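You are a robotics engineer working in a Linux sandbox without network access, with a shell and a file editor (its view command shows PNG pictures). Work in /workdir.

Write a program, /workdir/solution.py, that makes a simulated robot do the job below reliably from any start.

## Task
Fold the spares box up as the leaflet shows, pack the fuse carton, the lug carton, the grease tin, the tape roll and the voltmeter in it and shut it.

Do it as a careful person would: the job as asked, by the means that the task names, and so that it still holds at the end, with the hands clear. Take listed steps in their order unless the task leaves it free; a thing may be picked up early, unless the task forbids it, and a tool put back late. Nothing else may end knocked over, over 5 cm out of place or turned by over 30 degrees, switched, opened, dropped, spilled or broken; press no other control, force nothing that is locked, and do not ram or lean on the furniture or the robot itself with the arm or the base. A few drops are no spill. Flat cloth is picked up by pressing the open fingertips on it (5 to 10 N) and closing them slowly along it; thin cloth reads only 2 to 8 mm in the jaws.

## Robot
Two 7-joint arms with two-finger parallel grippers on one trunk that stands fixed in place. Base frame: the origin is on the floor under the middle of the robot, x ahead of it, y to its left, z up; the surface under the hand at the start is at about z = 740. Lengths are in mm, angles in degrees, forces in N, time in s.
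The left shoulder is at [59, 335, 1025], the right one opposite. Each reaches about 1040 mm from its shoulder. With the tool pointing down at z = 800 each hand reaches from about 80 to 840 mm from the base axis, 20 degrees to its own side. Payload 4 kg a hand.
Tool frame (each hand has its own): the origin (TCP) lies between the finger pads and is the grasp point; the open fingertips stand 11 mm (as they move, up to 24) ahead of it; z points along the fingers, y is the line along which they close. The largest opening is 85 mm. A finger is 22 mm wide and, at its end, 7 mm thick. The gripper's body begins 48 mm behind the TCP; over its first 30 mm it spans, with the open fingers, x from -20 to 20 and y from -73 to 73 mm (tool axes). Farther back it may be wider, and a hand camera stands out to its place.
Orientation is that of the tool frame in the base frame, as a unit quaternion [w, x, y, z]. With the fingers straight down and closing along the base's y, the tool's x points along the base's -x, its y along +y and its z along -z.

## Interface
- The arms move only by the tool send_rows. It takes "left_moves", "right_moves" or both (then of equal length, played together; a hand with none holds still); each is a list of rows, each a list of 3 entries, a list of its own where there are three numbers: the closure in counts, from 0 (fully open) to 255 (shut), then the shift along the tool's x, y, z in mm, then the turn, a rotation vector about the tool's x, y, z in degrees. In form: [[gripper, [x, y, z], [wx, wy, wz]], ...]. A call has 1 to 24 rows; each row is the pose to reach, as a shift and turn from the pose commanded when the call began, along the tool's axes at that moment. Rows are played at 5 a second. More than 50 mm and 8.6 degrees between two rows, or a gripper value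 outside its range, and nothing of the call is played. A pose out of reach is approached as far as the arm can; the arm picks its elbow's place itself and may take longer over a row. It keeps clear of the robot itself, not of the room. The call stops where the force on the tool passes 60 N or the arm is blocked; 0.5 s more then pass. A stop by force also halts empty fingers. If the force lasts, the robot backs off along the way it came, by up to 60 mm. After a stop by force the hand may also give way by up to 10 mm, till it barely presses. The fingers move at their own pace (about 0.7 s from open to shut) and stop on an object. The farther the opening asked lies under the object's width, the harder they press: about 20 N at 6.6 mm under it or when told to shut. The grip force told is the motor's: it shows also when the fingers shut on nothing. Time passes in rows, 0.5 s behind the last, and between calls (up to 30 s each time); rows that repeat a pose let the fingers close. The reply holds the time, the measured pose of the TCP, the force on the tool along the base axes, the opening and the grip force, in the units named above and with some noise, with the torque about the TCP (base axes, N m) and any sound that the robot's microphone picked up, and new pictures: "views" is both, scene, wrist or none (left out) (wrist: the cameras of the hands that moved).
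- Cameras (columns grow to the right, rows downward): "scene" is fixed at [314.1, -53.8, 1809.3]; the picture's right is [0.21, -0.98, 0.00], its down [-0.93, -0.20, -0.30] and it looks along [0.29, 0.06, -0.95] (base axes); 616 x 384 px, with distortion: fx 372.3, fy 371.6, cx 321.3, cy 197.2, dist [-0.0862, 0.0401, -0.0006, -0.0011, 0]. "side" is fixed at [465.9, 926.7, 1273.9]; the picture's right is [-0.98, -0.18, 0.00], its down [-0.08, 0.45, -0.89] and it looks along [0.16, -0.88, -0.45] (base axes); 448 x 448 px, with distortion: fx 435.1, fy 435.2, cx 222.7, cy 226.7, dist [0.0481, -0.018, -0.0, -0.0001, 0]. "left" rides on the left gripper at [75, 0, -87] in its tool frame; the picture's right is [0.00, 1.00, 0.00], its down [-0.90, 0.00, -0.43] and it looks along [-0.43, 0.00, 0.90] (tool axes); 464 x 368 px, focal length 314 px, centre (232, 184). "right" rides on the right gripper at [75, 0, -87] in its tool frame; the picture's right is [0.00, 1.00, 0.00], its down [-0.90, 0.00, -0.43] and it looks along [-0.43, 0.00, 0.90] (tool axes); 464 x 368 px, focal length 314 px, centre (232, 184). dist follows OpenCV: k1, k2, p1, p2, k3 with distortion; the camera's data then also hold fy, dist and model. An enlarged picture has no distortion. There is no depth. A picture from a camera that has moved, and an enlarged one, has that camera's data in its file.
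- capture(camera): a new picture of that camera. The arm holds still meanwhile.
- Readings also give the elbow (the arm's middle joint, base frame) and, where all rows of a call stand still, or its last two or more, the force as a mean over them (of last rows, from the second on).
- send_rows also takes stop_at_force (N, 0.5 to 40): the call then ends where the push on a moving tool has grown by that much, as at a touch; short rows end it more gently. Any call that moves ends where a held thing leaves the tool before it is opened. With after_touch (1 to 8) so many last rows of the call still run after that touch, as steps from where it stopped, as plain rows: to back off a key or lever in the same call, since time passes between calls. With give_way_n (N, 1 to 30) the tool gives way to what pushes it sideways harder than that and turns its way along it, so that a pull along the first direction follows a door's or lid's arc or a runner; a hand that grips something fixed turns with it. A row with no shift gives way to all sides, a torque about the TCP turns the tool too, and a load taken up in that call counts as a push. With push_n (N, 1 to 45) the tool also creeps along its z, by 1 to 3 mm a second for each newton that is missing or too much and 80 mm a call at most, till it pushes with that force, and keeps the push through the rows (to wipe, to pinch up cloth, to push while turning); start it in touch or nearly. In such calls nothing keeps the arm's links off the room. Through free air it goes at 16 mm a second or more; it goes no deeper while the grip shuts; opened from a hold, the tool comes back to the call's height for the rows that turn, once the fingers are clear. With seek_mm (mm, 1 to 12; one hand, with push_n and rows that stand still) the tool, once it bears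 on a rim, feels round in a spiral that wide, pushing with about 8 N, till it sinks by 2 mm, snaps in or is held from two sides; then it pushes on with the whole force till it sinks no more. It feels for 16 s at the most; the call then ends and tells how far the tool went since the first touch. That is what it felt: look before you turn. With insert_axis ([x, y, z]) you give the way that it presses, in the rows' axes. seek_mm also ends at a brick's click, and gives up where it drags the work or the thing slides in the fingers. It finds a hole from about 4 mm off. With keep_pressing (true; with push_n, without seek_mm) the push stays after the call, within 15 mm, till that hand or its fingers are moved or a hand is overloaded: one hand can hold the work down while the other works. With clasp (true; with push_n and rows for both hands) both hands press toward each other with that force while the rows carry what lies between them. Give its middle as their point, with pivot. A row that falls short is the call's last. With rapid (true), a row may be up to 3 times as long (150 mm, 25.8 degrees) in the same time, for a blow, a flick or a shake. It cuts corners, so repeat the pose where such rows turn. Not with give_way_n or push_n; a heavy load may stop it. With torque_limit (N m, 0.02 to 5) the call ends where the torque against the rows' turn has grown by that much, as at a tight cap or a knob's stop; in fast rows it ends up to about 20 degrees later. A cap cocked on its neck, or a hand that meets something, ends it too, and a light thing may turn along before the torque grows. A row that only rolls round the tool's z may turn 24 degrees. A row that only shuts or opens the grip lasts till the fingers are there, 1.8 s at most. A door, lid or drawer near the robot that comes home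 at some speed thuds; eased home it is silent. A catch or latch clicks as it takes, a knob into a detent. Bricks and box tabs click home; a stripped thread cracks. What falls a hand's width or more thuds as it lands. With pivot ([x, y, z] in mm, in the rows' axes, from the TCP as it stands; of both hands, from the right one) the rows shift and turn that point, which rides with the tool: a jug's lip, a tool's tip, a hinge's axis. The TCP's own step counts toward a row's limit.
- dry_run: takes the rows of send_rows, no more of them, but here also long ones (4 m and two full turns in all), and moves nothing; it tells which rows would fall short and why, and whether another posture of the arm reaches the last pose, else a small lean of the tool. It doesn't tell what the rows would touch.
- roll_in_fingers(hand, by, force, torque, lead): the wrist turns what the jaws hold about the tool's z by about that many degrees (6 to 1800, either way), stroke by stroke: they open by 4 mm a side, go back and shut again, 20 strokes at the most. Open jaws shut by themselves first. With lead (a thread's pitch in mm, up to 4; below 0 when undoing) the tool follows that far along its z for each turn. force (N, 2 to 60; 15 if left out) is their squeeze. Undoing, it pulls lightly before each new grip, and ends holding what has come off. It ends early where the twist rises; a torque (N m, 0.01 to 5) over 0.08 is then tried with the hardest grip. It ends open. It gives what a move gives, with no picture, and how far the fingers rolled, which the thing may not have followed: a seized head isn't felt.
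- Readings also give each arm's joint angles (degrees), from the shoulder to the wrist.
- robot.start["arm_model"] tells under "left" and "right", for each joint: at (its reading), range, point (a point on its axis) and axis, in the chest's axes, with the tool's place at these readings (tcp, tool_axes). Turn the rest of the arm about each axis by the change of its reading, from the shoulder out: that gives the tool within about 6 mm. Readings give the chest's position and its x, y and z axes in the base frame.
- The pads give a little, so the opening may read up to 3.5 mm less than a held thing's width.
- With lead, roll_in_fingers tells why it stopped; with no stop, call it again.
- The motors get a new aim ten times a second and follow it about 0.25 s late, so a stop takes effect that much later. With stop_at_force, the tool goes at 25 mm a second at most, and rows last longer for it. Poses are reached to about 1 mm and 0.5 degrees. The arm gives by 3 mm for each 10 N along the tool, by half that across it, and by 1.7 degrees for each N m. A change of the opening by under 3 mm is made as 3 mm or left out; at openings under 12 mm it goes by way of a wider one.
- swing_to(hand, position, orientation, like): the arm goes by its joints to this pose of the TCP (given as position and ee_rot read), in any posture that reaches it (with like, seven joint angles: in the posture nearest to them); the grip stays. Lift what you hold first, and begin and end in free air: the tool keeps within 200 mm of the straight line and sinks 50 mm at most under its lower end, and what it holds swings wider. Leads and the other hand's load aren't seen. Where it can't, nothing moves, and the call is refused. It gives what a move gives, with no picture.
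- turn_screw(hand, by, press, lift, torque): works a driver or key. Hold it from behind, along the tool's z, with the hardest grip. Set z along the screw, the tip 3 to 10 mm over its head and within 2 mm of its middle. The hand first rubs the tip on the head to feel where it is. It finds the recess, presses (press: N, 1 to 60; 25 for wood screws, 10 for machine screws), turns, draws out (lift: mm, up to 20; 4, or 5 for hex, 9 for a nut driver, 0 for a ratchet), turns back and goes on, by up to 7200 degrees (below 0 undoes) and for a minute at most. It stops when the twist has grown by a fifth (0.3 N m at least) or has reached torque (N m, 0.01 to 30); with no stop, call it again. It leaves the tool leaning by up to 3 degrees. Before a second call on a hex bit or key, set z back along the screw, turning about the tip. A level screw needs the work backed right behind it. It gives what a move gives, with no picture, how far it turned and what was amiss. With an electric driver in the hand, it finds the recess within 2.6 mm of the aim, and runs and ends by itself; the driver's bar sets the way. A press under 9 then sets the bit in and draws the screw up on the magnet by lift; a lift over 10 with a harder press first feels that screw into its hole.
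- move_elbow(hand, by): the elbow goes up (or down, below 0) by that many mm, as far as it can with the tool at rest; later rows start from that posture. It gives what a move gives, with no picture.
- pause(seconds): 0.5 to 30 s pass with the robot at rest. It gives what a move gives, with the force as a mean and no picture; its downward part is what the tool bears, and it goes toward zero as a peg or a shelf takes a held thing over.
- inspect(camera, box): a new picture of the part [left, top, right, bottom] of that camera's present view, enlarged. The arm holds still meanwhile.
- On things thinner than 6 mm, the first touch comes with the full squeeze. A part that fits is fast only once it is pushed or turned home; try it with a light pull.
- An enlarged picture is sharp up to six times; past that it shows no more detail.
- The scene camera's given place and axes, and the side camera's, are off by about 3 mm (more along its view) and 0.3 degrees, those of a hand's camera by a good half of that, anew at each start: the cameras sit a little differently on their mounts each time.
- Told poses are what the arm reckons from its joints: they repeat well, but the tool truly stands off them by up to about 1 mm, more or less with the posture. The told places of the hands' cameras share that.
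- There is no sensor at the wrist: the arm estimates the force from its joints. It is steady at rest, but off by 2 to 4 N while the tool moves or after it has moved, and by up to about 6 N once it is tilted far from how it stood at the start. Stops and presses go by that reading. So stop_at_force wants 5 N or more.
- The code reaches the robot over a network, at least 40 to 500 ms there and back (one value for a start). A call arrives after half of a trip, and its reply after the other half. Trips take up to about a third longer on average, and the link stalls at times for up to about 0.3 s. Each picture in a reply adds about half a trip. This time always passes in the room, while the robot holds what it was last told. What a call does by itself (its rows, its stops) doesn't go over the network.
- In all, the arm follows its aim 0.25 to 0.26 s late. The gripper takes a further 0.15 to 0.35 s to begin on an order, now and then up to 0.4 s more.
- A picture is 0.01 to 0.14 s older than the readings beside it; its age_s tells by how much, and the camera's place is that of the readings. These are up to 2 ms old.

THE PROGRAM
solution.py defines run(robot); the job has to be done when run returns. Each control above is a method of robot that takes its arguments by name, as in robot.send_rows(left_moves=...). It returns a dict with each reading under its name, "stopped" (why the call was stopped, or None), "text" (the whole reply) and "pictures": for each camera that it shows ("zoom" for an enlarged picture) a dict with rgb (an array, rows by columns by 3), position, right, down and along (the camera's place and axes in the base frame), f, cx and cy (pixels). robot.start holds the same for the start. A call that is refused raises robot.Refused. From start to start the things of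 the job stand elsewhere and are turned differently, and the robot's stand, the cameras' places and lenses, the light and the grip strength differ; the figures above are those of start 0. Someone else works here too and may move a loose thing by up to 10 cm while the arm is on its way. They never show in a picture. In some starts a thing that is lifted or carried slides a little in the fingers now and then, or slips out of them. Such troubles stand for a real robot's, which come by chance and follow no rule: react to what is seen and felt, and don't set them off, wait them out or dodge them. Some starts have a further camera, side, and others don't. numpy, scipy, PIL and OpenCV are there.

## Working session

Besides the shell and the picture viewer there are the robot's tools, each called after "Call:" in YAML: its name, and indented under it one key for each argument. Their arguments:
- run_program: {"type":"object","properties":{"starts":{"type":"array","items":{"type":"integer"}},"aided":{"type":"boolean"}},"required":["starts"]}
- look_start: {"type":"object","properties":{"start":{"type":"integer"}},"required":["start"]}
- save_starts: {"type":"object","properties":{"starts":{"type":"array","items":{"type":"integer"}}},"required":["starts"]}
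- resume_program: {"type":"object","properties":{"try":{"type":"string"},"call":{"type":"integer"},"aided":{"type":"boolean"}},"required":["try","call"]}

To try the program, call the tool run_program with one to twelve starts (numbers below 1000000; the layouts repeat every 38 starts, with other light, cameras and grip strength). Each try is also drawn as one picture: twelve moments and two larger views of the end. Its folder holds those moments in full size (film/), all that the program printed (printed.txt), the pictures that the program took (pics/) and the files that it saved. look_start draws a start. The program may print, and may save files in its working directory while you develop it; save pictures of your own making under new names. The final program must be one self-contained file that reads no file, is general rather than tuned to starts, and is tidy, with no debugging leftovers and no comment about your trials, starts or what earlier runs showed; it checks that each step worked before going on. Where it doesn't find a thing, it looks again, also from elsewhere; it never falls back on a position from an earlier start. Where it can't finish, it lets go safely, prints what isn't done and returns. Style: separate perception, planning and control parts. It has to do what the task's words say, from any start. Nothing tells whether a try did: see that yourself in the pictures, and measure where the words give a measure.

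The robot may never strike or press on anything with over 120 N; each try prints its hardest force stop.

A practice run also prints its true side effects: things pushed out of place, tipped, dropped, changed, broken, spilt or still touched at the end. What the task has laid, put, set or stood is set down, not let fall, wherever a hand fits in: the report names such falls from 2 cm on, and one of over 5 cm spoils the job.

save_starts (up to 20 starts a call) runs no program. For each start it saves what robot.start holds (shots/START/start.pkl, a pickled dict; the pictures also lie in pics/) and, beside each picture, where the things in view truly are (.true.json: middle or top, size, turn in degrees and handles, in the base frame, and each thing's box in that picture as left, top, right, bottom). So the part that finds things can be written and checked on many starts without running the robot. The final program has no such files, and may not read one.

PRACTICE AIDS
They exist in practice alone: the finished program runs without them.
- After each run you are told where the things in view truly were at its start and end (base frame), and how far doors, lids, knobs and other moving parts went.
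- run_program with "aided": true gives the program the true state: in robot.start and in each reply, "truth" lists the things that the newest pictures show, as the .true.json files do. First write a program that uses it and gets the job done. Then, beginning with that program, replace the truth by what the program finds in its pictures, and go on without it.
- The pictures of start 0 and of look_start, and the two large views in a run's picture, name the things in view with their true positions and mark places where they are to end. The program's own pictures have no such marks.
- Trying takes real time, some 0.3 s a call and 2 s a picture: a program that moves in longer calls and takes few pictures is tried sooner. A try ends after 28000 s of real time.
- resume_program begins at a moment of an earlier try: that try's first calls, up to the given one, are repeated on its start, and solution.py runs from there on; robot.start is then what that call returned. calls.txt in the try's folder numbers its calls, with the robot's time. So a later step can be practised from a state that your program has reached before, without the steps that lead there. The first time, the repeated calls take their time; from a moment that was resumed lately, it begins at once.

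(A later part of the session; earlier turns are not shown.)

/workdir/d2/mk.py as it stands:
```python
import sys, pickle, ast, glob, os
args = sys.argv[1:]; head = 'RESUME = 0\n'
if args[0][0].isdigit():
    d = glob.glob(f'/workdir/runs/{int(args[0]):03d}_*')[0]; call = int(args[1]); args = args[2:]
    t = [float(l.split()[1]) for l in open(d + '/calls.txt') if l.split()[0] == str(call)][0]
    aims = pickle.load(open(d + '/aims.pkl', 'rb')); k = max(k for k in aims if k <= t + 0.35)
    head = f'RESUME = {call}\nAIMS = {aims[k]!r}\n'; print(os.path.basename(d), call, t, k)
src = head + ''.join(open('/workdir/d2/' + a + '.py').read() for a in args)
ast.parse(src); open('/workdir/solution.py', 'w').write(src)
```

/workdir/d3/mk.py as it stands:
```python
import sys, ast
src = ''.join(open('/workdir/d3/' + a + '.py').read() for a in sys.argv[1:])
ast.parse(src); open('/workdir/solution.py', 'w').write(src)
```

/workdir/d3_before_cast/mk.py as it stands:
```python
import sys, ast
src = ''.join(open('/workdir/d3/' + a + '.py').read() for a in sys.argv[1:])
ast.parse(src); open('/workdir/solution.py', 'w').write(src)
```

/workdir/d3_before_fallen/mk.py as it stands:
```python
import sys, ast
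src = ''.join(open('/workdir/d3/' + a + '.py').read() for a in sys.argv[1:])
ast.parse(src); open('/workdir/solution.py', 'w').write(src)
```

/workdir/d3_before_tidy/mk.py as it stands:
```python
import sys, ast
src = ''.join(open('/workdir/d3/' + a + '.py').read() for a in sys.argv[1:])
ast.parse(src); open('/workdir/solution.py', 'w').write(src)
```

View /workdir/tmp/a.png

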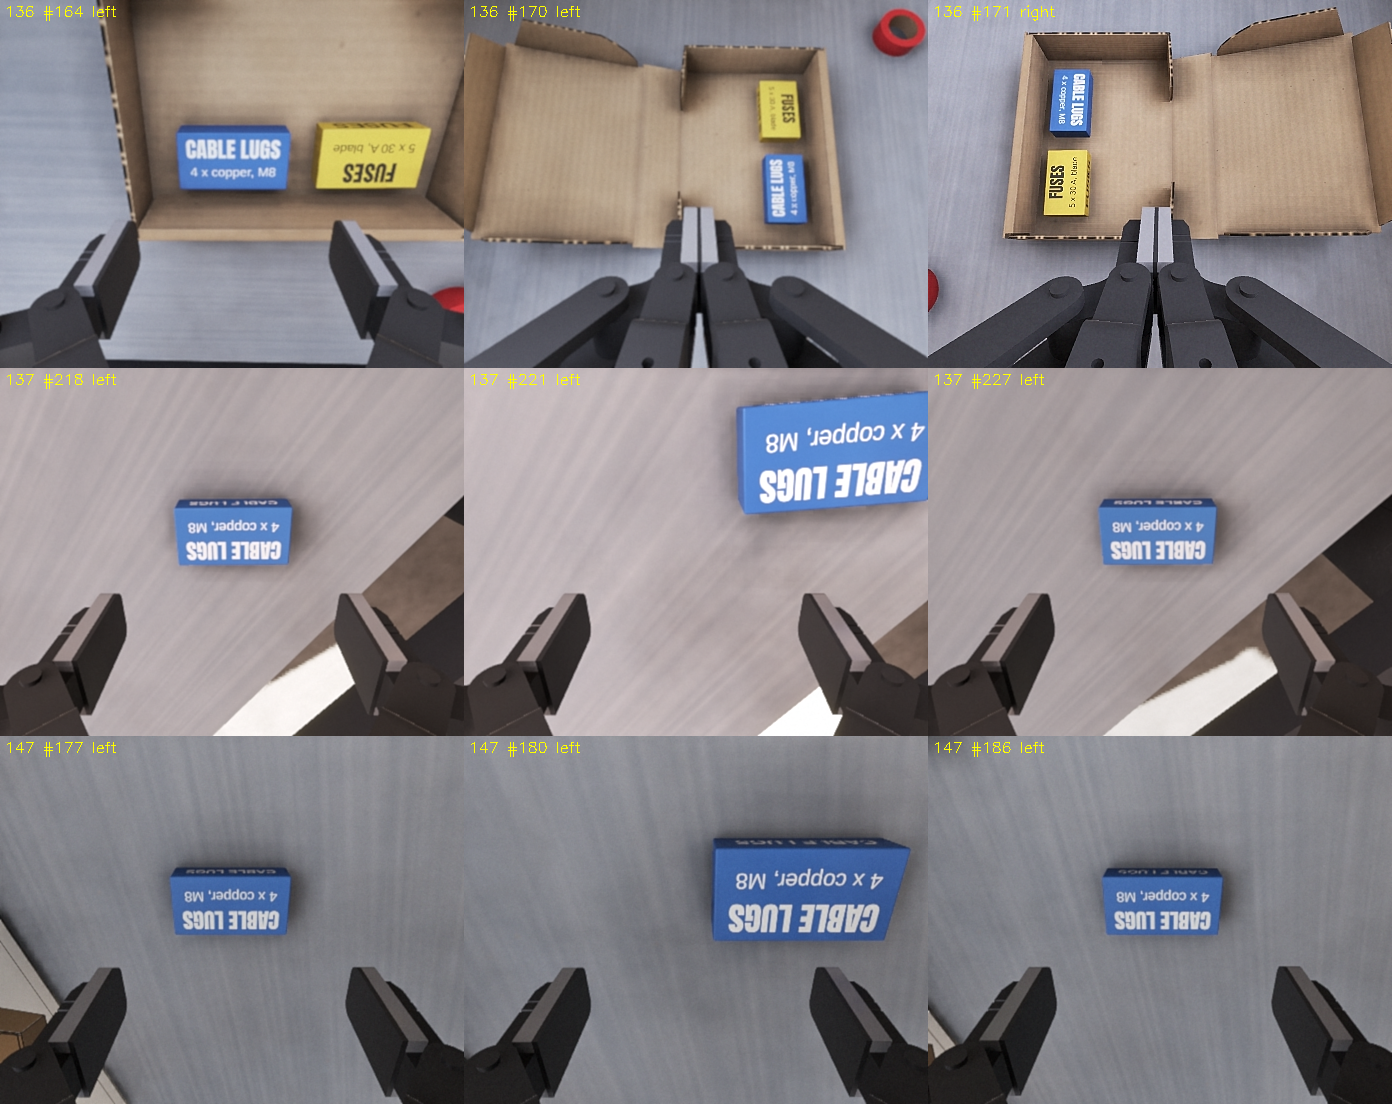

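```bash
cd /workdir; cp solution.py tmp/solution_run063.py; cp -r d3 d3_run063; python d3/mk.py geom model see poses plan ctrl fold job dbg dbg2
```

```text
(no output)
```

Call:
run_program:
  starts: [136,137,147,119]
  aided: true

```text
start 136: the program ran to its end; ended at 523 s after 250 calls; force stops 2, the hardest at 68 N; side effects: none; picture: runs/064_start136/film.png
truly, at the start (base frame, mm): spares box middle [427.0, -103.0, 741.0], turned -88.0 degrees; fuse carton middle [301.0, 156.0, 749.0], turned 49.0 degrees; spares box inside top [429.0, -103.0, 743.0], turned -88.0 degrees; lug carton middle [526.0, 138.0, 750.0], turned 157.0 degrees; grease tin middle [423.0, 106.0, 749.0], turned 167.0 degrees; tape roll middle [319.0, -334.0, 749.0], turned 117.0 degrees; voltmeter middle [438.0, -432.0, 750.0], turned 118.0 degrees; spares box right back ear middle [528.0, -222.0, 741.0], turned to 0.0 degrees (shut 90.0, open 0.0); spares box right side middle [432.0, -227.0, 741.0], turned to 0.0 degrees (shut 90.0, open 0.0); spares box left side middle [422.0, 21.0, 741.0], turned to 0.0 degrees (shut 90.0, open 0.0); spares box right lid wing middle [623.0, -209.0, 741.0], turned to 0.0 degrees (shut 90.0, open 0.0); spares box left back ear middle [518.0, 25.0, 741.0], turned to 0.0 degrees (shut 90.0, open 0.0); spares box right front ear middle [333.0, -231.0, 741.0], turned to -0.0 degrees (shut 90.0, open 0.0); spares box left front ear middle [323.0, 17.0, 741.0], turned to -0.0 degrees (shut 90.0, open 0.0); spares box left lid wing middle [613.0, 19.0, 741.0], turned to 0.0 degrees (shut 90.0, open 0.0); spares box back wall middle [524.0, -99.0, 741.0], turned to -0.0 degrees (shut 90.0, open 0.0)
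truly, at the end (base frame, mm): spares box middle [492.0, -176.0, 741.0], turned -89.0 degrees; fuse carton middle [462.0, -222.0, 752.0], turned 92.0 degrees; spares box inside top [494.0, -176.0, 743.0], turned -89.0 degrees; lug carton middle [460.0, -134.0, 753.0], turned -88.0 degrees; grease tin middle [518.0, -115.0, 752.0], turned 158.0 degrees; tape roll middle [519.0, -172.0, 752.0], turned -169.0 degrees; voltmeter middle [517.0, -236.0, 753.0], turned 1.0 degrees; spares box right back ear middle [565.0, -251.0, 764.0], turned to 89.5 degrees (shut 90.0, open 0.0); spares box left back ear middle [562.0, -98.0, 764.0], turned to 89.5 degrees (shut 90.0, open 0.0); spares box right lid wing middle [497.0, -274.0, 767.0], turned to 87.6 degrees (shut 90.0, open 0.0); spares box left lid wing middle [493.0, -78.0, 767.0], turned to 87.6 degrees (shut 90.0, open 0.0); spares box right side middle [495.0, -278.0, 764.0], turned to 89.3 degrees (shut 90.0, open 0.0); spares box left side middle [490.0, -74.0, 764.0], turned to 89.6 degrees (shut 90.0, open 0.0); spares box lid middle [498.0, -176.0, 784.0], turned to 92.5 degrees (shut 90.0, open 0.0); spares box back wall middle [567.0, -174.0, 764.0], turned to 89.5 degrees (shut 90.0, open 0.0); spares box right front ear middle [423.0, -251.0, 764.0], turned to 89.6 degrees (shut 90.0, open 0.0)
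truly, parts that move: spares box right back ear turns from 90 (shut) to 0 (open) degrees: 0 at the start, -27.9 to 152 on the way, 89.5 at the end; spares box right side turns from 90 (shut) to 0 (open) degrees: 0 at the start, -0.2 to 146.7 on the way, 89.3 at the end; spares box left side turns from 90 (shut) to 0 (open) degrees: 0 at the start, -0.2 to 146.5 on the way, 89.6 at the end; spares box right lid wing turns from 90 (shut) to 0 (open) degrees: 0 at the start, 0 to 147.6 on the way, 87.6 at the end; spares box left back ear turns from 90 (shut) to 0 (open) degrees: 0 at the start, -27.9 to 153 on the way, 89.5 at the end; spares box right front ear turns from 90 (shut) to 0 (open) degrees: -0 at the start, -27.9 to 150.9 on the way, 89.6 at the end; spares box left front ear turns from 90 (shut) to 0 (open) degrees: -0 at the start, -27.9 to 153.9 on the way, 89.6 at the end; spares box left lid wing turns from 90 (shut) to 0 (open) degrees: 0 at the start, 0 to 148 on the way, 87.6 at the end
#80 208s send_ L(-102,31,10) F(1,-1,1) op3 j-32,19,88,-43 E423,152,1140 R(-63,-65,10) F(1,-0,0) op23 j-47,46,25,28 E368,-410,1301 lfe=90 ls=89 lbe=89 iw=77 fw=88 wt=84 rfe=90 B499,-172,742/-91/0 stopped in row 12 (right hand): the held thing left the tool; the commanded pose is now the measured one
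#151 355s send_ L(-306,-29,100) F(-8,2,-4) j-54,31,58,43 E349,402,1322 R(-218,-22,166) F(-4,2,-3) op70 j-33,15,53,6 E295,-265,1368 ls=90 lfe=90 lbe=88 wt=87 llw=85 iw=92 fw=89 bw=16 B496,-176,741/-89/0 stopped in row 12 (right hand): the force on the tool passed its limit at 68 N (the readings are from after the stop) (hand on the other arm
#155 361s send_ L(-145,18,165) F(-2,-3,-1) op1 j-62,24,45,46 E374,398,1297 R(-126,13,225) F(5,-1,1) j-52,14,57,51 E289,-377,1375 ls=90 lbe=88 lfe=90 llw=85 wt=87 iw=92 fw=89 bw=16 B496,-176,741/-89/0 stopped in row 7 (left hand): the force on the tool passed its limit at 60 N (the readings are from after the stop) (hand on the other arm);
The box is folded, packed and shut.

start 137: the program ran to its end; ended at 528 s after 305 calls; force stops 0; side effects: none; picture: runs/064_start137/film.png
truly, at the start (base frame, mm): spares box middle [633.0, -25.0, 741.0], turned 105.0 degrees; fuse carton middle [573.0, 242.0, 749.0], turned 114.0 degrees; spares box inside top [632.0, -26.0, 743.0], turned 105.0 degrees; lug carton middle [399.0, 223.0, 750.0], turned 36.0 degrees; grease tin middle [694.0, 214.0, 749.0], turned -19.0 degrees; tape roll middle [384.0, -280.0, 749.0], turned 174.0 degrees; voltmeter middle [515.0, -303.0, 750.0], turned -104.0 degrees; spares box left lid wing middle [479.0, -185.0, 741.0], turned to 0.0 degrees (shut 90.0, open 0.0); spares box left back ear middle [573.0, -170.0, 741.0], turned to 0.0 degrees (shut 90.0, open 0.0); spares box lid middle [452.0, -74.0, 741.0], turned to 0.0 degrees (shut 90.0, open 0.0); spares box back wall middle [540.0, -50.0, 741.0], turned to -0.0 degrees (shut 90.0, open 0.0); spares box left side middle [666.0, -145.0, 741.0], turned to 0.0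 degrees (shut 90.0, open 0.0); spares box lid flap middle [367.0, -97.0, 741.0], turned to 0.0 degrees (shut 90.0, open 0.0); spares box right back ear middle [508.0, 69.0, 741.0], turned to 0.0 degrees (shut 90.0, open 0.0); spares box right side middle [601.0, 95.0, 741.0], turned to 0.0 degrees (shut 90.0, open 0.0); spares box right lid wing middle [419.0, 35.0, 741.0], turned to 0.0 degrees (shut 90.0, open 0.0)
truly, at the end (base frame, mm): spares box middle [493.0, -101.0, 741.0], turned -89.0 degrees; fuse carton middle [463.0, -145.0, 752.0], turned 92.0 degrees; spares box inside top [495.0, -101.0, 743.0], turned -89.0 degrees; lug carton middle [459.0, -57.0, 753.0], turned 92.0 degrees; grease tin middle [520.0, -40.0, 752.0], turned -13.0 degrees; tape roll middle [525.0, -96.0, 752.0], turned -141.0 degrees; voltmeter middle [520.0, -159.0, 753.0], turned -179.0 degrees; spares box right back ear middle [565.0, -176.0, 764.0], turned to 89.5 degrees (shut 90.0, open 0.0); spares box left back ear middle [562.0, -23.0, 764.0], turned to 89.5 degrees (shut 90.0, open 0.0); spares box right lid wing middle [498.0, -198.0, 767.0], turned to 87.6 degrees (shut 90.0, open 0.0); spares box left lid wing middle [494.0, -4.0, 767.0], turned to 89.8 degrees (shut 90.0, open 0.0); spares box right side middle [495.0, -202.0, 764.0], turned to 89.4 degrees (shut 90.0, open 0.0); spares box left side middle [491.0, 1.0, 764.0], turned to 89.5 degrees (shut 90.0, open 0.0); spares box lid middle [498.0, -101.0, 784.0], turned to 93.0 degrees (shut 90.0, open 0.0); spares box back wall middle [567.0, -99.0, 764.0], turned to 89.3 degrees (shut 90.0, open 0.0); spares box right front ear middle [424.0, -175.0, 764.0], turned to 89.6 degrees (shut 90.0, open 0.0)
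truly, parts that move: spares box left lid wing turns from 90 (shut) to 0 (open) degrees: 0 at the start, 0 to 156.6 on the way, 89.8 at the end; spares box left back ear turns from 90 (shut) to 0 (open) degrees: 0 at the start, -27.3 to 152.9 on the way, 89.5 at the end; spares box lid turns from 90 (shut) to 0 (open) degrees: 0 at the start, -0.4 to 93 on the way, 93 at the end; spares box back wall turns from 90 (shut) to 0 (open) degrees: -0 at the start, -0.3 to 90.5 on the way, 89.3 at the end; spares box left side turns from 90 (shut) to 0 (open) degrees: 0 at the start, -0.2 to 146 on the way, 89.5 at the end; spares box lid flap turns from 90 (shut) to 0 (open) degrees: 0 at the start, -0.1 to 110.8 on the way, 87.1 at the end; spares box right back ear turns from 90 (shut) to 0 (open) degrees: 0 at the start, -36.4 to 149.7 on the way, 89.5 at the end; spares box right side turns from 90 (shut) to 0 (open) degrees: 0 at the start, -0.1 to 148.8 on the way, 89.4 at the end
#135 261s send_ L(-102,35,9) F(-1,0,2) op3 j-36,23,81,-43 E436,219,1178 R(-64,-67,12) F(-0,1,-0) op16 j-44,45,25,21 E378,-345,1300 lfe=90 lbe=88 ls=90 iw=95 fw=89 wt=75 rfe=90 B496,-100,742/-90/0 stopped in row 17 (right hand): the held thing left the tool; the commanded pose is now the measured one
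#198 372s send_ L(-329,-83,95) F(-1,-0,-1) op61 j-38,26,42,10 E248,374,1399 R(199,20,240) F(-1,1,1) j-56,6,70,85 E226,-516,1364 ls=90 rs=89 lfe=90 rbe=85 rfe=90 rlw=87 lbe=88 wt=87 iw=92 B493,-101,741/-88/0 stopped in row 4 (left hand): the held thing left the tool; the commanded pose is now the measured one
The box is folded, packed and shut.

start 147: the program ran to its end; ended at 553 s after 248 calls; force stops 0; side effects: none; picture: runs/064_start147/film.png
truly, at the start (base frame, mm): spares box middle [518.0, -137.0, 741.0], turned 172.0 degrees; fuse carton middle [378.0, 139.0, 749.0], turned 11.0 degrees; spares box inside top [518.0, -138.0, 743.0], turned 172.0 degrees; lug carton middle [496.0, 261.0, 750.0], turned -10.0 degrees; grease tin middle [560.0, 105.0, 749.0], turned -57.0 degrees; tape roll middle [308.0, -359.0, 749.0], turned -166.0 degrees; voltmeter middle [301.0, -267.0, 750.0], turned -139.0 degrees; spares box back wall middle [504.0, -233.0, 741.0], turned to -0.0 degrees (shut 90.0, open 0.0); spares box lid middle [492.0, -323.0, 741.0], turned to 0.0 degrees (shut 90.0, open 0.0); spares box right lid wing middle [378.0, -310.0, 741.0], turned to 0.0 degrees (shut 90.0, open 0.0); spares box right back ear middle [382.0, -215.0, 741.0], turned to 0.0 degrees (shut 90.0, open 0.0); spares box lid flap middle [479.0, -409.0, 741.0], turned to 0.0 degrees (shut 90.0, open 0.0); spares box left lid wing middle [604.0, -342.0, 741.0], turned to 0.0 degrees (shut 90.0, open 0.0); spares box left back ear middle [627.0, -249.0, 741.0], turned to 0.0 degrees (shut 90.0, open 0.0); spares box right side middle [395.0, -119.0, 741.0], turned to 0.0 degrees (shut 90.0, open 0.0); spares box right front ear middle [409.0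, -21.0, 741.0], turned to -0.0 degrees (shut 90.0, open 0.0)
truly, at the end (base frame, mm): spares box middle [481.0, -157.0, 741.0], turned -88.0 degrees; fuse carton middle [452.0, -203.0, 752.0], turned -88.0 degrees; spares box inside top [483.0, -157.0, 743.0], turned -88.0 degrees; lug carton middle [450.0, -115.0, 753.0], turned 92.0 degrees; grease tin middle [509.0, -96.0, 752.0], turned -21.0 degrees; tape roll middle [510.0, -149.0, 752.0], turned -121.0 degrees; voltmeter middle [509.0, -216.0, 753.0], turned -178.0 degrees; spares box left back ear middle [549.0, -78.0, 764.0], turned to 89.4 degrees (shut 90.0, open 0.0); spares box right back ear middle [554.0, -231.0, 764.0], turned to 89.4 degrees (shut 90.0, open 0.0); spares box left lid wing middle [483.0, -59.0, 766.0], turned to 89.4 degrees (shut 90.0, open 0.0); spares box right lid wing middle [489.0, -254.0, 766.0], turned to 87.6 degrees (shut 90.0, open 0.0); spares box left side middle [478.0, -55.0, 764.0], turned to 89.9 degrees (shut 90.0, open 0.0); spares box right side middle [484.0, -258.0, 764.0], turned to 89.6 degrees (shut 90.0, open 0.0); spares box lid middle [488.0, -156.0, 784.0], turned to 95.1 degrees (shut 90.0, open 0.0); spares box back wall middle [556.0, -154.0, 764.0], turned to 87.3 degrees (shut 90.0, open 0.0); spares box left front ear middle [408.0, -86.0, 764.0], turned to 89.6 degrees (shut 90.0, open 0.0)
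truly, parts that move: spares box back wall turns from 90 (shut) to 0 (open) degrees: -0 at the start, -0.2 to 90.5 on the way, 87.3 at the end; spares box lid turns from 90 (shut) to 0 (open) degrees: 0 at the start, -0.5 to 95.1 on the way, 95.1 at the end; spares box right lid wing turns from 90 (shut) to 0 (open) degrees: 0 at the start, 0 to 147.9 on the way, 87.6 at the end; spares box right back ear turns from 90 (shut) to 0 (open) degrees: 0 at the start, -28.2 to 151.3 on the way, 89.4 at the end; spares box lid flap turns from 90 (shut) to 0 (open) degrees: 0 at the start, -0.3 to 110.7 on the way, 84.5 at the end; spares box left lid wing turns from 90 (shut) to 0 (open) degrees: 0 at the start, 0 to 155.1 on the way, 89.4 at the end; spares box left back ear turns from 90 (shut) to 0 (open) degrees: 0 at the start, -27.9 to 150.3 on the way, 89.4 at the end; spares box right side turns from 90 (shut) to 0 (open) degrees: 0 at the start, -0.2 to 146.8 on the way, 89.6 at the end
The box is folded, packed and shut.

start 119: the program ran to its end; ended at 518 s after 254 calls; force stops 0; side effects: none; picture: runs/064_start119/film.png
truly, at the start (base frame, mm): spares box middle [586.0, -1.0, 741.0], turned -116.0 degrees; fuse carton middle [407.0, 136.0, 749.0], turned -114.0 degrees; spares box inside top [587.0, -2.0, 743.0], turned -116.0 degrees; lug carton middle [477.0, 348.0, 750.0], turned 48.0 degrees; grease tin middle [608.0, 231.0, 749.0], turned 19.0 degrees; tape roll middle [422.0, -166.0, 749.0], turned 12.0 degrees; voltmeter middle [716.0, -307.0, 750.0], turned 142.0 degrees; spares box right side middle [532.0, -113.0, 741.0], turned to 0.0 degrees (shut 90.0, open 0.0); spares box right back ear middle [619.0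, -155.0, 741.0], turned to 0.0 degrees (shut 90.0, open 0.0); spares box left front ear middle [550.0, 154.0, 741.0], turned to -0.0 degrees (shut 90.0, open 0.0); spares box right front ear middle [442.0, -70.0, 741.0], turned to -0.0 degrees (shut 90.0, open 0.0); spares box right lid wing middle [708.0, -187.0, 741.0], turned to 0.0 degrees (shut 90.0, open 0.0); spares box left side middle [639.0, 111.0, 741.0], turned to 0.0 degrees (shut 90.0, open 0.0); spares box back wall middle [673.0, -43.0, 741.0], turned to -0.0 degrees (shut 90.0, open 0.0); spares box front wall middle [498.0, 41.0, 741.0], turned to -0.0 degrees (shut 90.0, open 0.0); leaflet middle [838.0, 381.0, 873.0], turned -93.0 degrees
truly, at the end (base frame, mm): spares box middle [493.0, -50.0, 741.0], turned -90.0 degrees; fuse carton middle [459.0, -94.0, 752.0], turned -90.0 degrees; spares box inside top [494.0, -50.0, 743.0], turned -90.0 degrees; lug carton middle [459.0, -6.0, 753.0], turned 90.0 degrees; grease tin middle [521.0, 10.0, 752.0], turned 55.0 degrees; tape roll middle [522.0, -44.0, 752.0], turned 61.0 degrees; voltmeter middle [516.0, -110.0, 753.0], turned -180.0 degrees; spares box right back ear middle [564.0, -126.0, 764.0], turned to 89.4 degrees (shut 90.0, open 0.0); spares box left back ear middle [564.0, 26.0, 764.0], turned to 89.4 degrees (shut 90.0, open 0.0); spares box left lid wing middle [497.0, 46.0, 766.0], turned to 92.6 degrees (shut 90.0, open 0.0); spares box right lid wing middle [497.0, -147.0, 766.0], turned to 88.9 degrees (shut 90.0, open 0.0); spares box left side middle [493.0, 52.0, 764.0], turned to 89.6 degrees (shut 90.0, open 0.0); spares box right side middle [493.0, -151.0, 764.0], turned to 89.6 degrees (shut 90.0, open 0.0); spares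 box lid middle [499.0, -50.0, 783.0], turned to 94.6 degrees (shut 90.0, open 0.0); spares box back wall middle [568.0, -50.0, 764.0], turned to 88.1 degrees (shut 90.0, open 0.0); spares box left front ear middle [422.0, 23.0, 764.0], turned to 89.6 degrees (shut 90.0, open 0.0)
truly, parts that move: spares box right side turns from 90 (shut) to 0 (open) degrees: 0 at the start, -0.1 to 146.8 on the way, 89.6 at the end; spares box right back ear turns from 90 (shut) to 0 (open) degrees: 0 at the start, -28.2 to 153.4 on the way, 89.4 at the end; spares box left front ear turns from 90 (shut) to 0 (open) degrees: -0 at the start, -27.9 to 152.7 on the way, 89.6 at the end; spares box right front ear turns from 90 (shut) to 0 (open) degrees: -0 at the start, -28.2 to 149.7 on the way, 89.6 at the end; spares box right lid wing turns from 90 (shut) to 0 (open) degrees: 0 at the start, 0 to 154.6 on the way, 88.9 at the end; spares box left side turns from 90 (shut) to 0 (open) degrees: 0 at the start, -0.1 to 146.7 on the way, 89.6 at the end; spares box back wall turns from 90 (shut) to 0 (open) degrees: -0 at the start, -0.3 to 90.5 on the way, 88.1 at the end; spares box front wall turns from 90 (shut) to 0 (open) degrees: -0 at the start, -0 to 90.8 on the way, 89.3 at the end
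The box is folded, packed and shut.
```

```bash
cd /workdir; grep -n "" runs/064_start136/log.txt | sed -n '/#1[23][0-9] /,$p' | cut -c1-420 | sed -n '12,62p'; ls runs/064_start136/film
```

```text
145:#131 322s send_ L(-475,32,240) F(1,-0,1) j-77,23,73,69 E239,579,1313 R(46,-33,1) F(2,-0,1) op66 j-13,17,30,-29 E331,-309,1346 rfe=90 iw=92 fw=89 wt=87 rs=89 rbe=87 lfe=90 bw=16 ls=90 B496,-176,741/-89/0 
146:#132 323s send_ L(-475,32,240) F(1,-0,1) j-77,23,73,69 E239,579,1313 R(46,-33,1) F(2,-0,1) op73 j-13,17,30,-29 E331,-309,1346 rfe=90 iw=92 fw=89 wt=87 rs=89 rbe=87 lfe=90 bw=16 ls=90 B496,-176,741/-89/0 
147:#133 324s send_ L(-475,32,240) F(2,-1,1) j-77,23,73,69 E239,579,1313 R(46,-34,95) F(-0,-1,1) op73 j-18,12,45,-25 E267,-327,1391 wt=87 rfe=90 iw=92 fw=89 rs=89 rbe=87 lfe=90 bw=16 ls=90 B496,-176,741/-89/0 
148:look19 #134 324s/652 look_at_spare right fuse carton 3.0 (465,-223,92)e(-1,0,-0) q84 op 73.2  [0.0]
149:> plan_grasp lug carton Spot(x=624.0, y=72.0, yaw=79.0) Spot(x=495.5, y=-176.5, yaw=271.5) Spot(x=460.8, y=-134.4, yaw=271.5)
150:  = (-1, 157.5, 271.5)
151:#135 328s send_ L(-312,34,83) F(1,-1,-0) j-58,48,65,53 E386,388,1284 R(125,22,241) F(0,-2,-1) j-72,18,72,74 E234,-563,1329 ls=90 rs=89 rbe=87 lbe=88 rfe=90 llw=85 rlw=85 wt=87 B496,-176,741/-89/0 
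152:look20 #136 328s/658 look_at_spare left lug carton 0 (526,139,157)e(0,1,-0) q73 op 85.2  [0.0]
153:#137 330s send_ L(-315,37,43) F(-1,0,-0) j-56,52,61,51 E402,389,1263 R(124,22,241) F(-0,-2,-0) j-72,18,72,74 E234,-562,1330 ls=90 rs=89 lbe=88 rbe=87 llw=85 rfe=90 rlw=85 lfe=90 B496,-176,741/-89/0 
154:#138 332s send_ L(-315,37,22) F(1,-1,-0) j-54,53,59,50 E409,385,1253 R(124,22,241) F(-0,-2,-0) j-72,18,72,74 E234,-562,1330 ls=90 rs=89 lbe=88 rbe=87 llw=85 rfe=90 lfe=90 rlw=85 B496,-176,741/-89/0 
155:look21 #139 332s/664 look_at_spare left lug carton 0 (527,139,157)e(1,1,0) q56 op 85.2  [0.0]
156:#140 334s send_ L(-315,36,10) F(0,1,-1) j-53,54,57,49 E413,383,1247 R(124,22,241) F(-0,-2,-1) j-72,18,72,74 E234,-562,1330 ls=90 lbe=88 rs=89 rbe=87 llw=85 rfe=90 lfe=90 rlw=85 B496,-176,741/-89/0 
157:#141 335s send_ L(-315,37,-6) F(0,0,0) j-52,55,56,48 E419,380,1239 R(124,22,241) F(-0,-2,-0) j-72,18,72,74 E234,-562,1330 ls=90 lbe=88 rs=89 rbe=87 llw=85 rfe=90 lfe=90 rlw=85 B496,-176,741/-89/0 
158:#142 336s send_ L(-314,37,-6) F(0,1,0) op70 j-52,55,56,48 E419,380,1239 R(124,22,241) F(-0,-2,-1) j-72,18,72,74 E234,-562,1330 ls=90 lbe=88 rs=89 rbe=87 llw=85 rfe=90 lfe=90 rlw=85 B496,-176,741/-89/0 
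159:#143 339s send_ L(-314,36,95) F(0,-1,-0) op70 j-59,47,66,54 E383,392,1288 R(124,22,241) F(-0,-2,-1) j-72,18,72,74 E234,-562,1330 ls=90 rs=89 rbe=87 lbe=88 rfe=90 llw=85 rlw=85 wt=87 B496,-176,741/-89/0 
160:#144 343s send_ L(-42,-35,68) F(0,-0,-2) op70 j23,-20,65,-38 E236,42,1275 R(124,22,241) F(-0,-2,-0) j-72,18,72,74 E234,-562,1330 wt=87 lfe=90 iw=92 fw=89 ls=90 lbe=88 rfe=90 bw=16 rs=89 B496,-176,741/-89/0 
161:look22 #145 343s/679 look_at_spare left lug carton 69 (460,-134,91)e(-3,0,0) q86 op 69.9  [0.0]
162:#146 345s send_ L(-42,-34,55) F(-1,-1,-2) op70 j22,-20,64,-38 E239,38,1269 R(124,22,241) F(-0,-2,-0) j-72,18,72,74 E234,-562,1330 wt=87 lfe=90 iw=92 fw=89 ls=90 lbe=88 rfe=90 bw=16 rs=89 B496,-176,741/-89/0 
163:#147 348s send_ L(-42,-34,0) F(-0,-0,-2) op70 j21,-21,57,-37 E250,25,1244 R(124,22,241) F(-0,-2,-0) j-72,18,72,74 E234,-562,1330 lfe=90 iw=92 fw=89 wt=87 ls=90 lbe=88 rfe=90 bw=16 rs=89 B496,-176,741/-89/0 
164:#148 350s send_ L(-42,-34,1) F(1,0,0) op77 j21,-21,58,-38 E250,25,1244 R(124,22,241) F(-0,-2,-0) j-72,18,72,74 E234,-562,1330 lfe=90 iw=92 fw=89 wt=87 ls=90 lbe=88 rfe=90 bw=16 rs=89 B496,-176,741/-89/0 
165:#149 351s send_ L(-42,-34,95) F(-1,-0,-0) op77 j22,-18,68,-40 E234,50,1286 R(124,22,241) F(0,-2,-0) j-72,18,72,74 E234,-562,1330 wt=87 lfe=90 iw=92 fw=89 ls=90 lbe=88 rfe=90 rs=89 bw=16 B496,-176,741/-89/0 
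166:look23 #150 351s/693 look_at_spare left lug carton 3.0 (462,-135,92)e(-1,-1,-0) q76 op 77.2  [0.0]
167:> plan_grasp grease tin Spot(x=624.0, y=72.0, yaw=79.0) Spot(x=495.5, y=-176.5, yaw=271.5) Spot(x=521.8, y=-115.7, yaw=321.5)
168:  = (1, 330.2, 321.5)
169:#151 355s send_ L(-306,-29,100) F(-8,2,-4) j-54,31,58,43 E349,402,1322 R(-218,-22,166) F(-4,2,-3) op70 j-33,15,53,6 E295,-265,1368 ls=90 lfe=90 lbe=88 wt=87 llw=85 iw=92 fw=89 bw=16 B496,-176,741/-89/0 stopped in row 12 (right hand): the force on the tool passed its limit at 68 N (the readings are from after the stop) (hand on the other arm
170:> withdraw
171:#152 356s send_ L(-294,-34,103) F(-0,-0,1) j-56,30,57,44 E350,407,1320 R(-212,-21,170) F(0,-2,2) j-33,15,55,6 E295,-262,1367 ls=90 lfe=90 lbe=88 wt=87 llw=85 iw=92 fw=89 bw=16 B496,-176,741/-89/0 
172:#153 358s send_ L(-300,-30,136) F(2,-2,-4) j-58,28,62,46 E335,412,1333 R(-206,-22,204) F(-0,-0,4) j-34,14,59,7 E281,-273,1378 ls=90 lfe=90 lbe=88 wt=87 llw=85 iw=92 fw=89 bw=16 B496,-176,741/-89/0 
173:#154 359s send_ L(-300,-30,136) F(2,-2,-4) j-58,28,62,46 E335,412,1333 R(-206,-22,204) F(-0,-0,4) j-34,14,59,7 E281,-273,1378 ls=90 lfe=90 lbe=88 wt=87 llw=85 iw=92 fw=89 bw=16 B496,-176,741/-89/0 
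174:#155 361s send_ L(-145,18,165) F(-2,-3,-1) op1 j-62,24,45,46 E374,398,1297 R(-126,13,225) F(5,-1,1) j-52,14,57,51 E289,-377,1375 ls=90 lbe=88 lfe=90 llw=85 wt=87 iw=92 fw=89 bw=16 B496,-176,741/-89/0 stopped in row 7 (left hand): the force on the tool passed its limit at 60 N (the readings are from after the stop) (hand on the other arm);
175:> withdraw
176:#156 363s send_ L(-145,13,160) F(-1,1,-0) j-61,24,46,46 E375,394,1297 R(-129,12,226) F(4,-2,2) j-51,14,57,51 E288,-374,1376 ls=90 lbe=88 lfe=90 llw=85 wt=87 iw=92 fw=89 bw=16 B496,-176,741/-89/0 
177:#157 364s send_ L(-162,13,190) F(1,-1,-0) j-64,22,50,47 E359,405,1311 R(-118,13,260) F(-0,-1,2) j-52,13,63,52 E274,-378,1384 ls=90 lbe=88 lfe=90 llw=85 wt=87 iw=92 fw=89 bw=16 B496,-176,741/-89/0 
178:#158 365s send_ L(-162,13,190) F(1,-1,-0) j-64,22,50,47 E359,405,1311 R(-119,12,260) F(-0,-0,1) j-52,13,63,52 E274,-378,1384 ls=90 lbe=88 lfe=90 llw=85 wt=87 iw=92 fw=89 bw=16 B496,-176,741/-89/0 
179:  drift 6.9 4.4
180:look24 #160 365s/716 look_at_box B(495,-178,272)e(-1,-2,1) True q61 clicks=2 [0.2]
181:> plan_grasp grease tin Spot(x=624.0, y=72.0, yaw=79.0) Spot(x=495.2, y=-177.5, yaw=271.7) Spot(x=521.3, y=-116.6, yaw=321.7)
182:  = (1, 330.2, 321.7)
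183:#161 370s send_ L(-476,32,241) F(0,-2,-0) j-74,20,72,72 E234,570,1324 R(-281,-70,90) F(1,0,-0) op62 j-18,15,60,0 E293,-137,1317 ls=90 lfe=90 lbe=88 wt=87 iw=92 fw=89 llw=85 bw=16 B496,-176,741/-89/0 
184:look25 #162 370s/722 look_at_spare right grease tin 0 (423,106,151)e(-0,-0,-0) q86 op 62.0  [0.0]
185:#163 372s send_ L(-476,32,241) F(0,-2,1) j-74,20,72,72 E234,570,1324 R(-283,-70,51) F(-1,1,0) op62 j-17,15,56,-1 E303,-125,1301 ls=90 lfe=90 lbe=88 wt=87 iw=92 fw=89 llw=85 bw=16 B496,-176,741/-89/0 
186:#164 373s send_ L(-476,32,241) F(0,-2,1) j-74,20,72,72 E234,570,1324 R(-282,-70,30) F(0,-0,2) op62 j-16,16,53,-1 E308,-119,1291 ls=90 lfe=90 lbe=88 wt=87 iw=92 fw=89 llw=85 bw=16 B496,-176,741/-89/0 
187:look26 #165 373s/727 look_at_spare right grease tin 0 (423,106,23)e(-0,0,0) q86 op 62.0  [0.0]
188:#166 374s send_ L(-476,32,241) F(0,-2,1) j-74,20,72,72 E234,570,1324 R(-282,-70,24) F(1,-0,2) op62 j-16,16,52,-1 E310,-117,1288 ls=90 lfe=90 lbe=88 wt=87 iw=92 fw=89 llw=85 bw=16 B496,-176,741/-89/0 
189:#167 376s send_ L(-476,32,241) F(0,-2,1) j-74,20,72,72 E234,570,1324 R(-283,-71,1) F(2,-0,2) op62 j-16,16,50,-2 E315,-110,1277 ls=90 lfe=90 lbe=88 iw=92 fw=89 wt=87 llw=85 bw=16 B496,-176,741/-89/0 
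190:#168 378s send_ L(-476,32,241) F(0,-2,1) j-74,20,72,72 E234,570,1324 R(-283,-70,2) F(2,-1,2) op48 j-16,16,50,-2 E315,-110,1277 ls=90 lfe=90 lbe=88 iw=92 fw=89 wt=87 llw=85 bw=16 B496,-176,741/-89/0 
191:#169 380s send_ L(-476,32,241) F(1,-2,0) j-74,20,72,72 E234,570,1324 R(-283,-70,95) F(-0,-0,0) op48 j-18,14,61,0 E291,-137,1319 ls=90 lfe=90 lbe=88 wt=87 iw=92 fw=89 llw=85 bw=16 B496,-176,741/-89/0 
192:#170 383s send_ L(-476,32,241) F(1,-2,0) j-74,20,72,72 E234,570,1324 R(-59,26,73) F(-0,-0,0) op48 j-16,13,51,16 E327,-264,1343 lbe=88 ls=90 lfe=90 wt=87 bw=16 iw=92 fw=89 rbe=87 llw=85 B496,-176,741/-89/0 
193:look27 #171 383s/741 look_at_spare right grease tin 69 (521,-115,44)e(-1,-0,0) q83 op 47.6  [0.0]
194:#172 385s send_ L(-476,32,241) F(1,-2,0) j-74,20,72,72 E234,570,1324 R(-60,25,60) F(1,-1,1) op48 j-16,14,49,16 E332,-261,1338 lbe=88 ls=90 lfe=90 wt=87 bw=16 iw=92 fw=89 rbe=87 llw=85 B496,-176,741/-89/0 
195:#173 388s send_ L(-476,32,241) F(1,-2,0) j-74,20,72,72 E234,570,1324 R(-59,24,5) F(0,-0,2) op48 j-14,15,42,15 E357,-249,1311 ls=90 lbe=88 bw=16 lfe=90 iw=92 wt=87 fw=89 rbe=87 llw=85 B496,-176,741/-89/0 
00_0s.png
01_21s.png
02_49s.png
03_85s.png
04_114s.png
05_150s.png
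06_188s.png
07_238s.png
08_298s.png
09_391s.png
10_442s.png
11_523s.png
```

```bash
cd /workdir; for s in 136 137 147 119; do echo == $s; grep "calibrate" runs/064_start$s/log.txt; sed -n '/> roll_front_wall/,/> fold_flap/p' runs/064_start$s/log.txt | sed -E 's/ j[-0-9,]+ E[-0-9,]+//g' | cut -c1-250 | grep -v "swing\|drift"; done | head -100
```

```text
== 136
look5 #20 38s/69 calibrate {-1: array([-1.1,  2.1,  0. ]), 1: array([1.5, 2.4, 0. ])}  [0.0]
> roll_front_wall
#72 184s send_ L(-103,31,10) F(-1,-2,-0) op50 R(-51,-185,9) F(0,-1,1) lbe=89 ls=78 lfe=88 B497,-170,742/-91/0 
#73 185s send_ L(-102,32,10) F(-0,-1,-0) op3 R(-55,-185,9) F(0,-1,1) ls=90 lbe=89 lfe=88 B498,-171,742/-90/0 
#74 188s send_ L(-101,31,10) F(-4,-2,17) op3 R(-58,-158,9) F(0,-3,-1) ls=90 lbe=89 iw=8 wt=9 lfe=88 fw=15 rfe=86 B503,-171,741/-89/0 
#75 194s send_ L(-102,31,9) F(-2,-1,17) op3 R(-74,-33,40) F(1,-1,6) ls=90 lbe=89 lfe=96 iw=53 wt=61 fw=91 rfe=96 B503,-172,741/-90/0 
#76 196s send_ L(-102,31,9) F(-2,-1,17) op3 R(-74,-36,20) F(1,1,5) ls=90 lfe=90 lbe=89 iw=52 wt=89 fw=88 rfe=90 B503,-172,741/-90/0 
#77 198s pause L(-102,31,9) F(-2,-1,17) op3 R(-74,-36,20) F(2,1,5) ls=90 lfe=89 lbe=89 iw=52 wt=89 fw=88 rfe=89 B503,-172,741/-90/0 
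#78 201s send_ L(-102,30,9) F(-1,-0,18) op3 R(-65,-116,95) F(1,0,0) ls=90 lbe=89 iw=28 wt=49 lfe=88 fw=49 rfe=86 B503,-172,741/-90/0 
> squeeze_front_wall
#79 204s send_ L(-102,32,9) F(-2,-1,18) op3 R(-65,-56,8) F(2,3,1) op43 lfe=89 ls=90 lbe=89 iw=49 fw=87 wt=87 rfe=89 B502,-172,741/-90/0 
#80 208s send_ L(-102,31,10) F(1,-1,1) op3 R(-63,-65,10) F(1,-0,0) op23 lfe=90 ls=89 lbe=89 iw=77 fw=88 wt=84 rfe=90 B499,-172,742/-91/0 stopped in row 12 (right hand): the held thing left the tool; the commanded pose is now the measured one
#81 212s send_ L(-101,31,8) F(-3,-3,20) op3 R(-63,-71,12) F(3,2,2) op9 lfe=90 ls=90 lbe=89 iw=109 fw=90 wt=71 rfe=90 B499,-172,741/-91/0 
#82 215s send_ L(-101,31,8) F(-3,-3,20) op3 R(-63,-73,11) F(1,0,0) op45 lfe=90 ls=90 lbe=89 iw=106 fw=90 wt=73 rfe=90 B499,-172,741/-91/0 
> press_tabs
#83 219s send_ L(-102,31,8) F(-1,-2,19) op3 R(-13,-72,63) F(1,-1,1) wt=89 ls=90 lbe=89 iw=90 fw=89 lfe=90 rfe=90 rs=89 B499,-173,741/-91/0  heard: click, click
#84 221s send_ L(-103,31,10) F(1,-0,-0) op40 R(-11,-70,63) F(2,-0,1) wt=89 ls=90 lbe=89 iw=90 fw=89 lfe=90 rfe=90 rs=89 B498,-171,741/-91/0 
#85 225s send_ L(-101,58,189) F(0,0,1) R(99,60,189) F(2,-2,-0) rbe=87 lbe=89 rs=89 ls=90 rfe=90 lfe=90 wt=89 B498,-171,741/-91/0 
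look12 #87 225s/456 look_at_box B(497,-171,269)e(-1,-0,0) True q66 fw=92/89 wt=82/89 iw=97/90 ls=92/90 rs=93/89 clicks=2 [0.4]
> fold_flap
== 137
look17 #75 104s/200 calibrate {-1: array([0.5, 1.8, 0. ]), 1: array([-0.4, -0.9,  0. ])}  [0.0]
> roll_front_wall
#127 236s send_ L(-103,35,10) F(1,0,0) op50 R(-54,-183,9) F(-0,-2,2) lbe=88 ls=78 lfe=89 B494,-100,741/-90/0 
#128 238s send_ L(-102,34,10) F(-0,-0,-0) op3 R(-53,-183,9) F(0,-2,2) lbe=88 ls=90 lfe=89 B494,-99,742/-90/0 
#129 241s send_ L(-102,33,10) F(-4,-2,22) op3 R(-57,-157,8) F(-0,-5,-1) lbe=88 ls=90 iw=8 wt=10 fw=15 lfe=89 rfe=86 B500,-100,741/-89/0 
#130 246s send_ L(-102,35,10) F(-4,-1,22) op3 R(-74,-29,40) F(-0,1,6) lbe=88 ls=90 lfe=97 iw=54 wt=59 fw=91 rfe=96 B499,-100,741/-89/0 
#131 248s send_ L(-102,35,10) F(-4,-1,22) op3 R(-74,-32,21) F(-1,3,3) lbe=88 ls=90 lfe=90 iw=54 wt=83 fw=90 rfe=93 B499,-100,741/-89/0 
#132 250s pause L(-101,35,10) F(-4,-1,23) op3 R(-74,-32,20) F(-1,2,3) lbe=88 ls=90 lfe=90 iw=52 wt=85 fw=90 rfe=92 B499,-100,741/-89/0 
#133 252s send_ L(-101,35,9) F(-4,-1,22) op3 R(-65,-112,95) F(-1,-0,-1) lbe=88 ls=90 iw=28 wt=46 lfe=89 fw=50 rfe=86 B499,-100,741/-89/0 
> squeeze_front_wall
#134 256s send_ L(-102,33,9) F(-4,-1,22) op3 R(-63,-56,7) F(0,4,1) op43 lfe=89 lbe=88 ls=90 iw=49 fw=87 wt=86 rfe=89 B499,-100,741/-90/0 
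#135 261s send_ L(-102,35,9) F(-1,0,2) op3 R(-64,-67,12) F(-0,1,-0) op16 lfe=90 lbe=88 ls=90 iw=95 fw=89 wt=75 rfe=90 B496,-100,742/-90/0 stopped in row 17 (right hand): the held thing left the tool; the commanded pose is now the measured one
#136 264s send_ L(-102,34,9) F(-2,0,20) op3 R(-64,-71,11) F(-0,2,2) op9 lfe=90 lbe=88 ls=90 iw=109 fw=90 wt=71 rfe=90 B497,-101,741/-90/0 
#137 266s send_ L(-102,34,9) F(-2,-0,21) op3 R(-65,-71,11) F(-1,1,-1) op45 lfe=90 lbe=88 ls=90 iw=107 fw=90 wt=72 rfe=90 B497,-101,741/-90/0 
> press_tabs
#138 270s send_ L(-102,34,9) F(-2,0,20) op3 R(-12,-71,63) F(-0,2,-1) wt=89 lbe=88 ls=90 iw=90 fw=89 lfe=90 rfe=90 rs=89 B497,-101,741/-90/0  heard: click, click
#139 272s send_ L(-102,34,10) F(-0,1,-1) op40 R(-10,-68,63) F(-0,2,-1) wt=89 lbe=88 ls=90 iw=90 fw=89 lfe=90 rfe=90 rs=89 B494,-99,742/-90/0 
#140 276s send_ L(-101,62,190) F(-0,-0,1) R(100,62,189) F(-1,2,0) rbe=85 lbe=88 ls=90 rs=89 lfe=90 rfe=90 wt=89 B494,-99,742/-90/0 
look24 #142 276s/578 look_at_box B(494,-98,270)e(0,0,-0) True q69 fw=90/89 wt=82/89 iw=97/90 ls=91/90 rs=96/89 clicks=2 [0.4]
> fold_flap
== 147
look11 #48 89s/148 calibrate {-1: array([-1.6,  0.1,  0. ]), 1: array([-1.1,  0. ,  0. ])}  [0.0]
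> roll_front_wall
#100 243s send_ L(-102,34,10) F(-0,1,1) op51 R(-50,-184,9) F(0,-1,-2) lbe=87 ls=77 lfe=88 B483,-150,741/-91/0 
#101 245s send_ L(-100,34,10) F(0,0,1) op3 R(-53,-184,9) F(-0,-1,-1) lbe=87 ls=90 lfe=88 B484,-150,742/-90/0 
#102 248s send_ L(-101,34,10) F(-4,-1,22) op3 R(-59,-156,9) F(-1,-5,-2) lbe=87 ls=90 iw=8 wt=9 lfe=88 fw=16 rfe=88 B489,-152,741/-89/0 
#103 254s send_ L(-100,32,10) F(-4,-0,21) op3 R(-73,-31,39) F(2,-2,5) lbe=87 ls=90 lfe=96 iw=54 wt=60 fw=91 rfe=96 B489,-151,741/-90/0 
#104 256s send_ L(-100,33,10) F(-4,-0,21) op3 R(-73,-33,20) F(0,4,2) lbe=87 ls=90 lfe=90 iw=54 wt=84 fw=90 rfe=93 B488,-151,741/-90/0 
#105 258s pause L(-101,33,10) F(-3,-0,21) op3 R(-74,-33,20) F(0,3,2) lbe=87 ls=90 lfe=90 iw=52 wt=86 fw=90 rfe=92 B488,-152,741/-90/0 
#106 261s send_ L(-101,33,10) F(-4,-0,21) op3 R(-64,-112,96) F(-1,0,-1) lbe=87 ls=90 iw=28 wt=47 lfe=88 fw=51 rfe=88 B488,-152,741/-90/0 
> squeeze_front_wall
#107 265s send_ L(-101,33,10) F(-4,-1,22) op3 R(-64,-56,8) F(0,2,2) op43 lfe=89 lbe=87 ls=90 iw=47 fw=87 wt=88 rfe=89 B488,-152,741/-90/0 
#108 271s send_ L(-101,33,10) F(-3,-1,21) op3 R(-63,-71,10) F(-0,3,-4) op9 lfe=90 lbe=87 ls=91 iw=110 fw=90 wt=71 rfe=90 B485,-152,744/-91/1 
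#109 274s send_ L(-101,33,10) F(-3,-1,21) op3 R(-63,-71,11) F(0,1,-0) op45 lfe=90 lbe=87 ls=90 iw=106 fw=90 wt=72 rfe=90 B485,-152,741/-91/0 
> press_tabs
#110 278s send_ L(-101,33,9) F(-3,-1,21) op3 R(-11,-71,63) F(1,-2,-3) wt=90 lbe=87 ls=90 iw=89 fw=89 lfe=90 rfe=90 rs=89 B485,-152,741/-91/0  heard: click, click
#111 280s send_ L(-102,33,10) F(-0,1,1) op40 R(-10,-68,63) F(1,-2,-3) wt=90 lbe=87 ls=90 iw=89 fw=89 lfe=90 rfe=90 rs=89 B483,-151,741/-91/0 
#112 285s send_ L(-100,62,190) F(0,1,-1) R(99,63,190) F(-0,-1,-1) rbe=87 lbe=87 rs=89 ls=90 rfe=90 lfe=90 wt=90 B483,-151,741/-91/0 
look18 #114 285s/579 look_at_box B(484,-152,270)e(1,-1,1) True q76 fw=88/89 wt=82/90 iw=97/89 ls=90/90 rs=89/89 clicks=2 [0.4]
> fold_flap
== 119
look14 #56 85s/152 calibrate {-1: array([-0.4,  0.8,  0. ]), 1: array([0.1, 0.5, 0. ])}  [0.0]
> roll_front_wall
#108 231s send_ L(-103,30,11) F(3,1,0) op50 R(-53,-186,10) F(-1,-0,-0) ls=79 lbe=89 lfe=88 B497,-48,741/-90/0 
#109 233s send_ L(-101,32,11) F(2,2,-1) op3 R(-52,-186,10) F(-1,-0,-0) ls=90 lbe=89 lfe=88 B497,-47,742/-90/0 
#110 236s send_ L(-102,32,10) F(-2,-1,20) op3 R(-57,-158,9) F(-4,-4,-3) ls=90 lbe=89 iw=8 wt=9 lfe=88 fw=16 rfe=86 B500,-48,741/-89/0 
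#111 242s send_ L(-102,32,10) F(-2,-0,21) op3 R(-74,-30,39) F(-1,-2,5) ls=90 lbe=89 lfe=96 iw=41 wt=70 fw=91 rfe=97 B500,-48,741/-89/0 
#112 243s send_ L(-101,32,10) F(-2,-0,21) op3 R(-73,-33,21) F(-1,0,1) ls=90 lbe=89 lfe=90 iw=39 wt=96 fw=89 rfe=92 B500,-48,741/-89/0 
#113 246s pause L(-101,32,10) F(-2,-0,21) op3 R(-73,-33,21) F(-1,0,1) ls=90 lbe=89 lfe=90 iw=39 wt=97 fw=89 rfe=90 B500,-48,741/-89/0 
#114 248s send_ L(-101,32,10) F(-1,0,21) op3 R(-65,-114,95) F(0,-2,-1) ls=90 lbe=89 iw=20 wt=53 lfe=88 fw=50 rfe=86 B500,-48,741/-89/0 
> squeeze_front_wall
#115 252s send_ L(-101,32,10) F(-2,-0,21) op3 R(-64,-55,8) F(-0,2,2) op43 lfe=90 ls=90 lbe=89 iw=37 fw=88 wt=97 rfe=90 B500,-48,741/-89/0 
#116 258s send_ L(-101,32,10) F(-1,-0,21) op3 R(-63,-71,10) F(0,2,-2) op10 lfe=90 ls=91 lbe=89 iw=109 fw=90 wt=71 rfe=90 B497,-49,744/-90/1 
#117 261s send_ L(-101,32,10) F(-1,0,20) op3 R(-64,-72,11) F(-1,1,-1) op46 lfe=90 ls=90 lbe=89 iw=102 fw=90 wt=77 rfe=90 B497,-49,741/-90/0 
> press_tabs
#118 266s send_ L(-101,33,10) F(-1,0,21) op3 R(-12,-71,63) F(1,0,-2) wt=88 ls=90 lbe=89 iw=91 fw=89 lfe=90 rfe=90 rs=89 B497,-49,741/-90/0  heard: click, click
#119 267s send_ L(-103,31,11) F(1,2,-1) op40 R(-12,-71,63) F(0,0,-2) ls=90 wt=88 lbe=89 iw=91 fw=89 lfe=90 rfe=90 rs=89 B497,-49,741/-90/0 
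#120 272s send_ L(-102,59,189) F(2,1,-0) R(98,60,190) F(0,0,-3) rbe=88 lbe=89 ls=90 rs=89 lfe=90 rfe=90 wt=88 B497,-49,741/-90/0 
look21 #122 272s/537 look_at_box B(496,-49,270)e(-1,-0,-0) True q60 fw=88/89 wt=82/88 iw=97/91 ls=93/90 rs=89/89 clicks=2 [0.4]
> fold_flap
```

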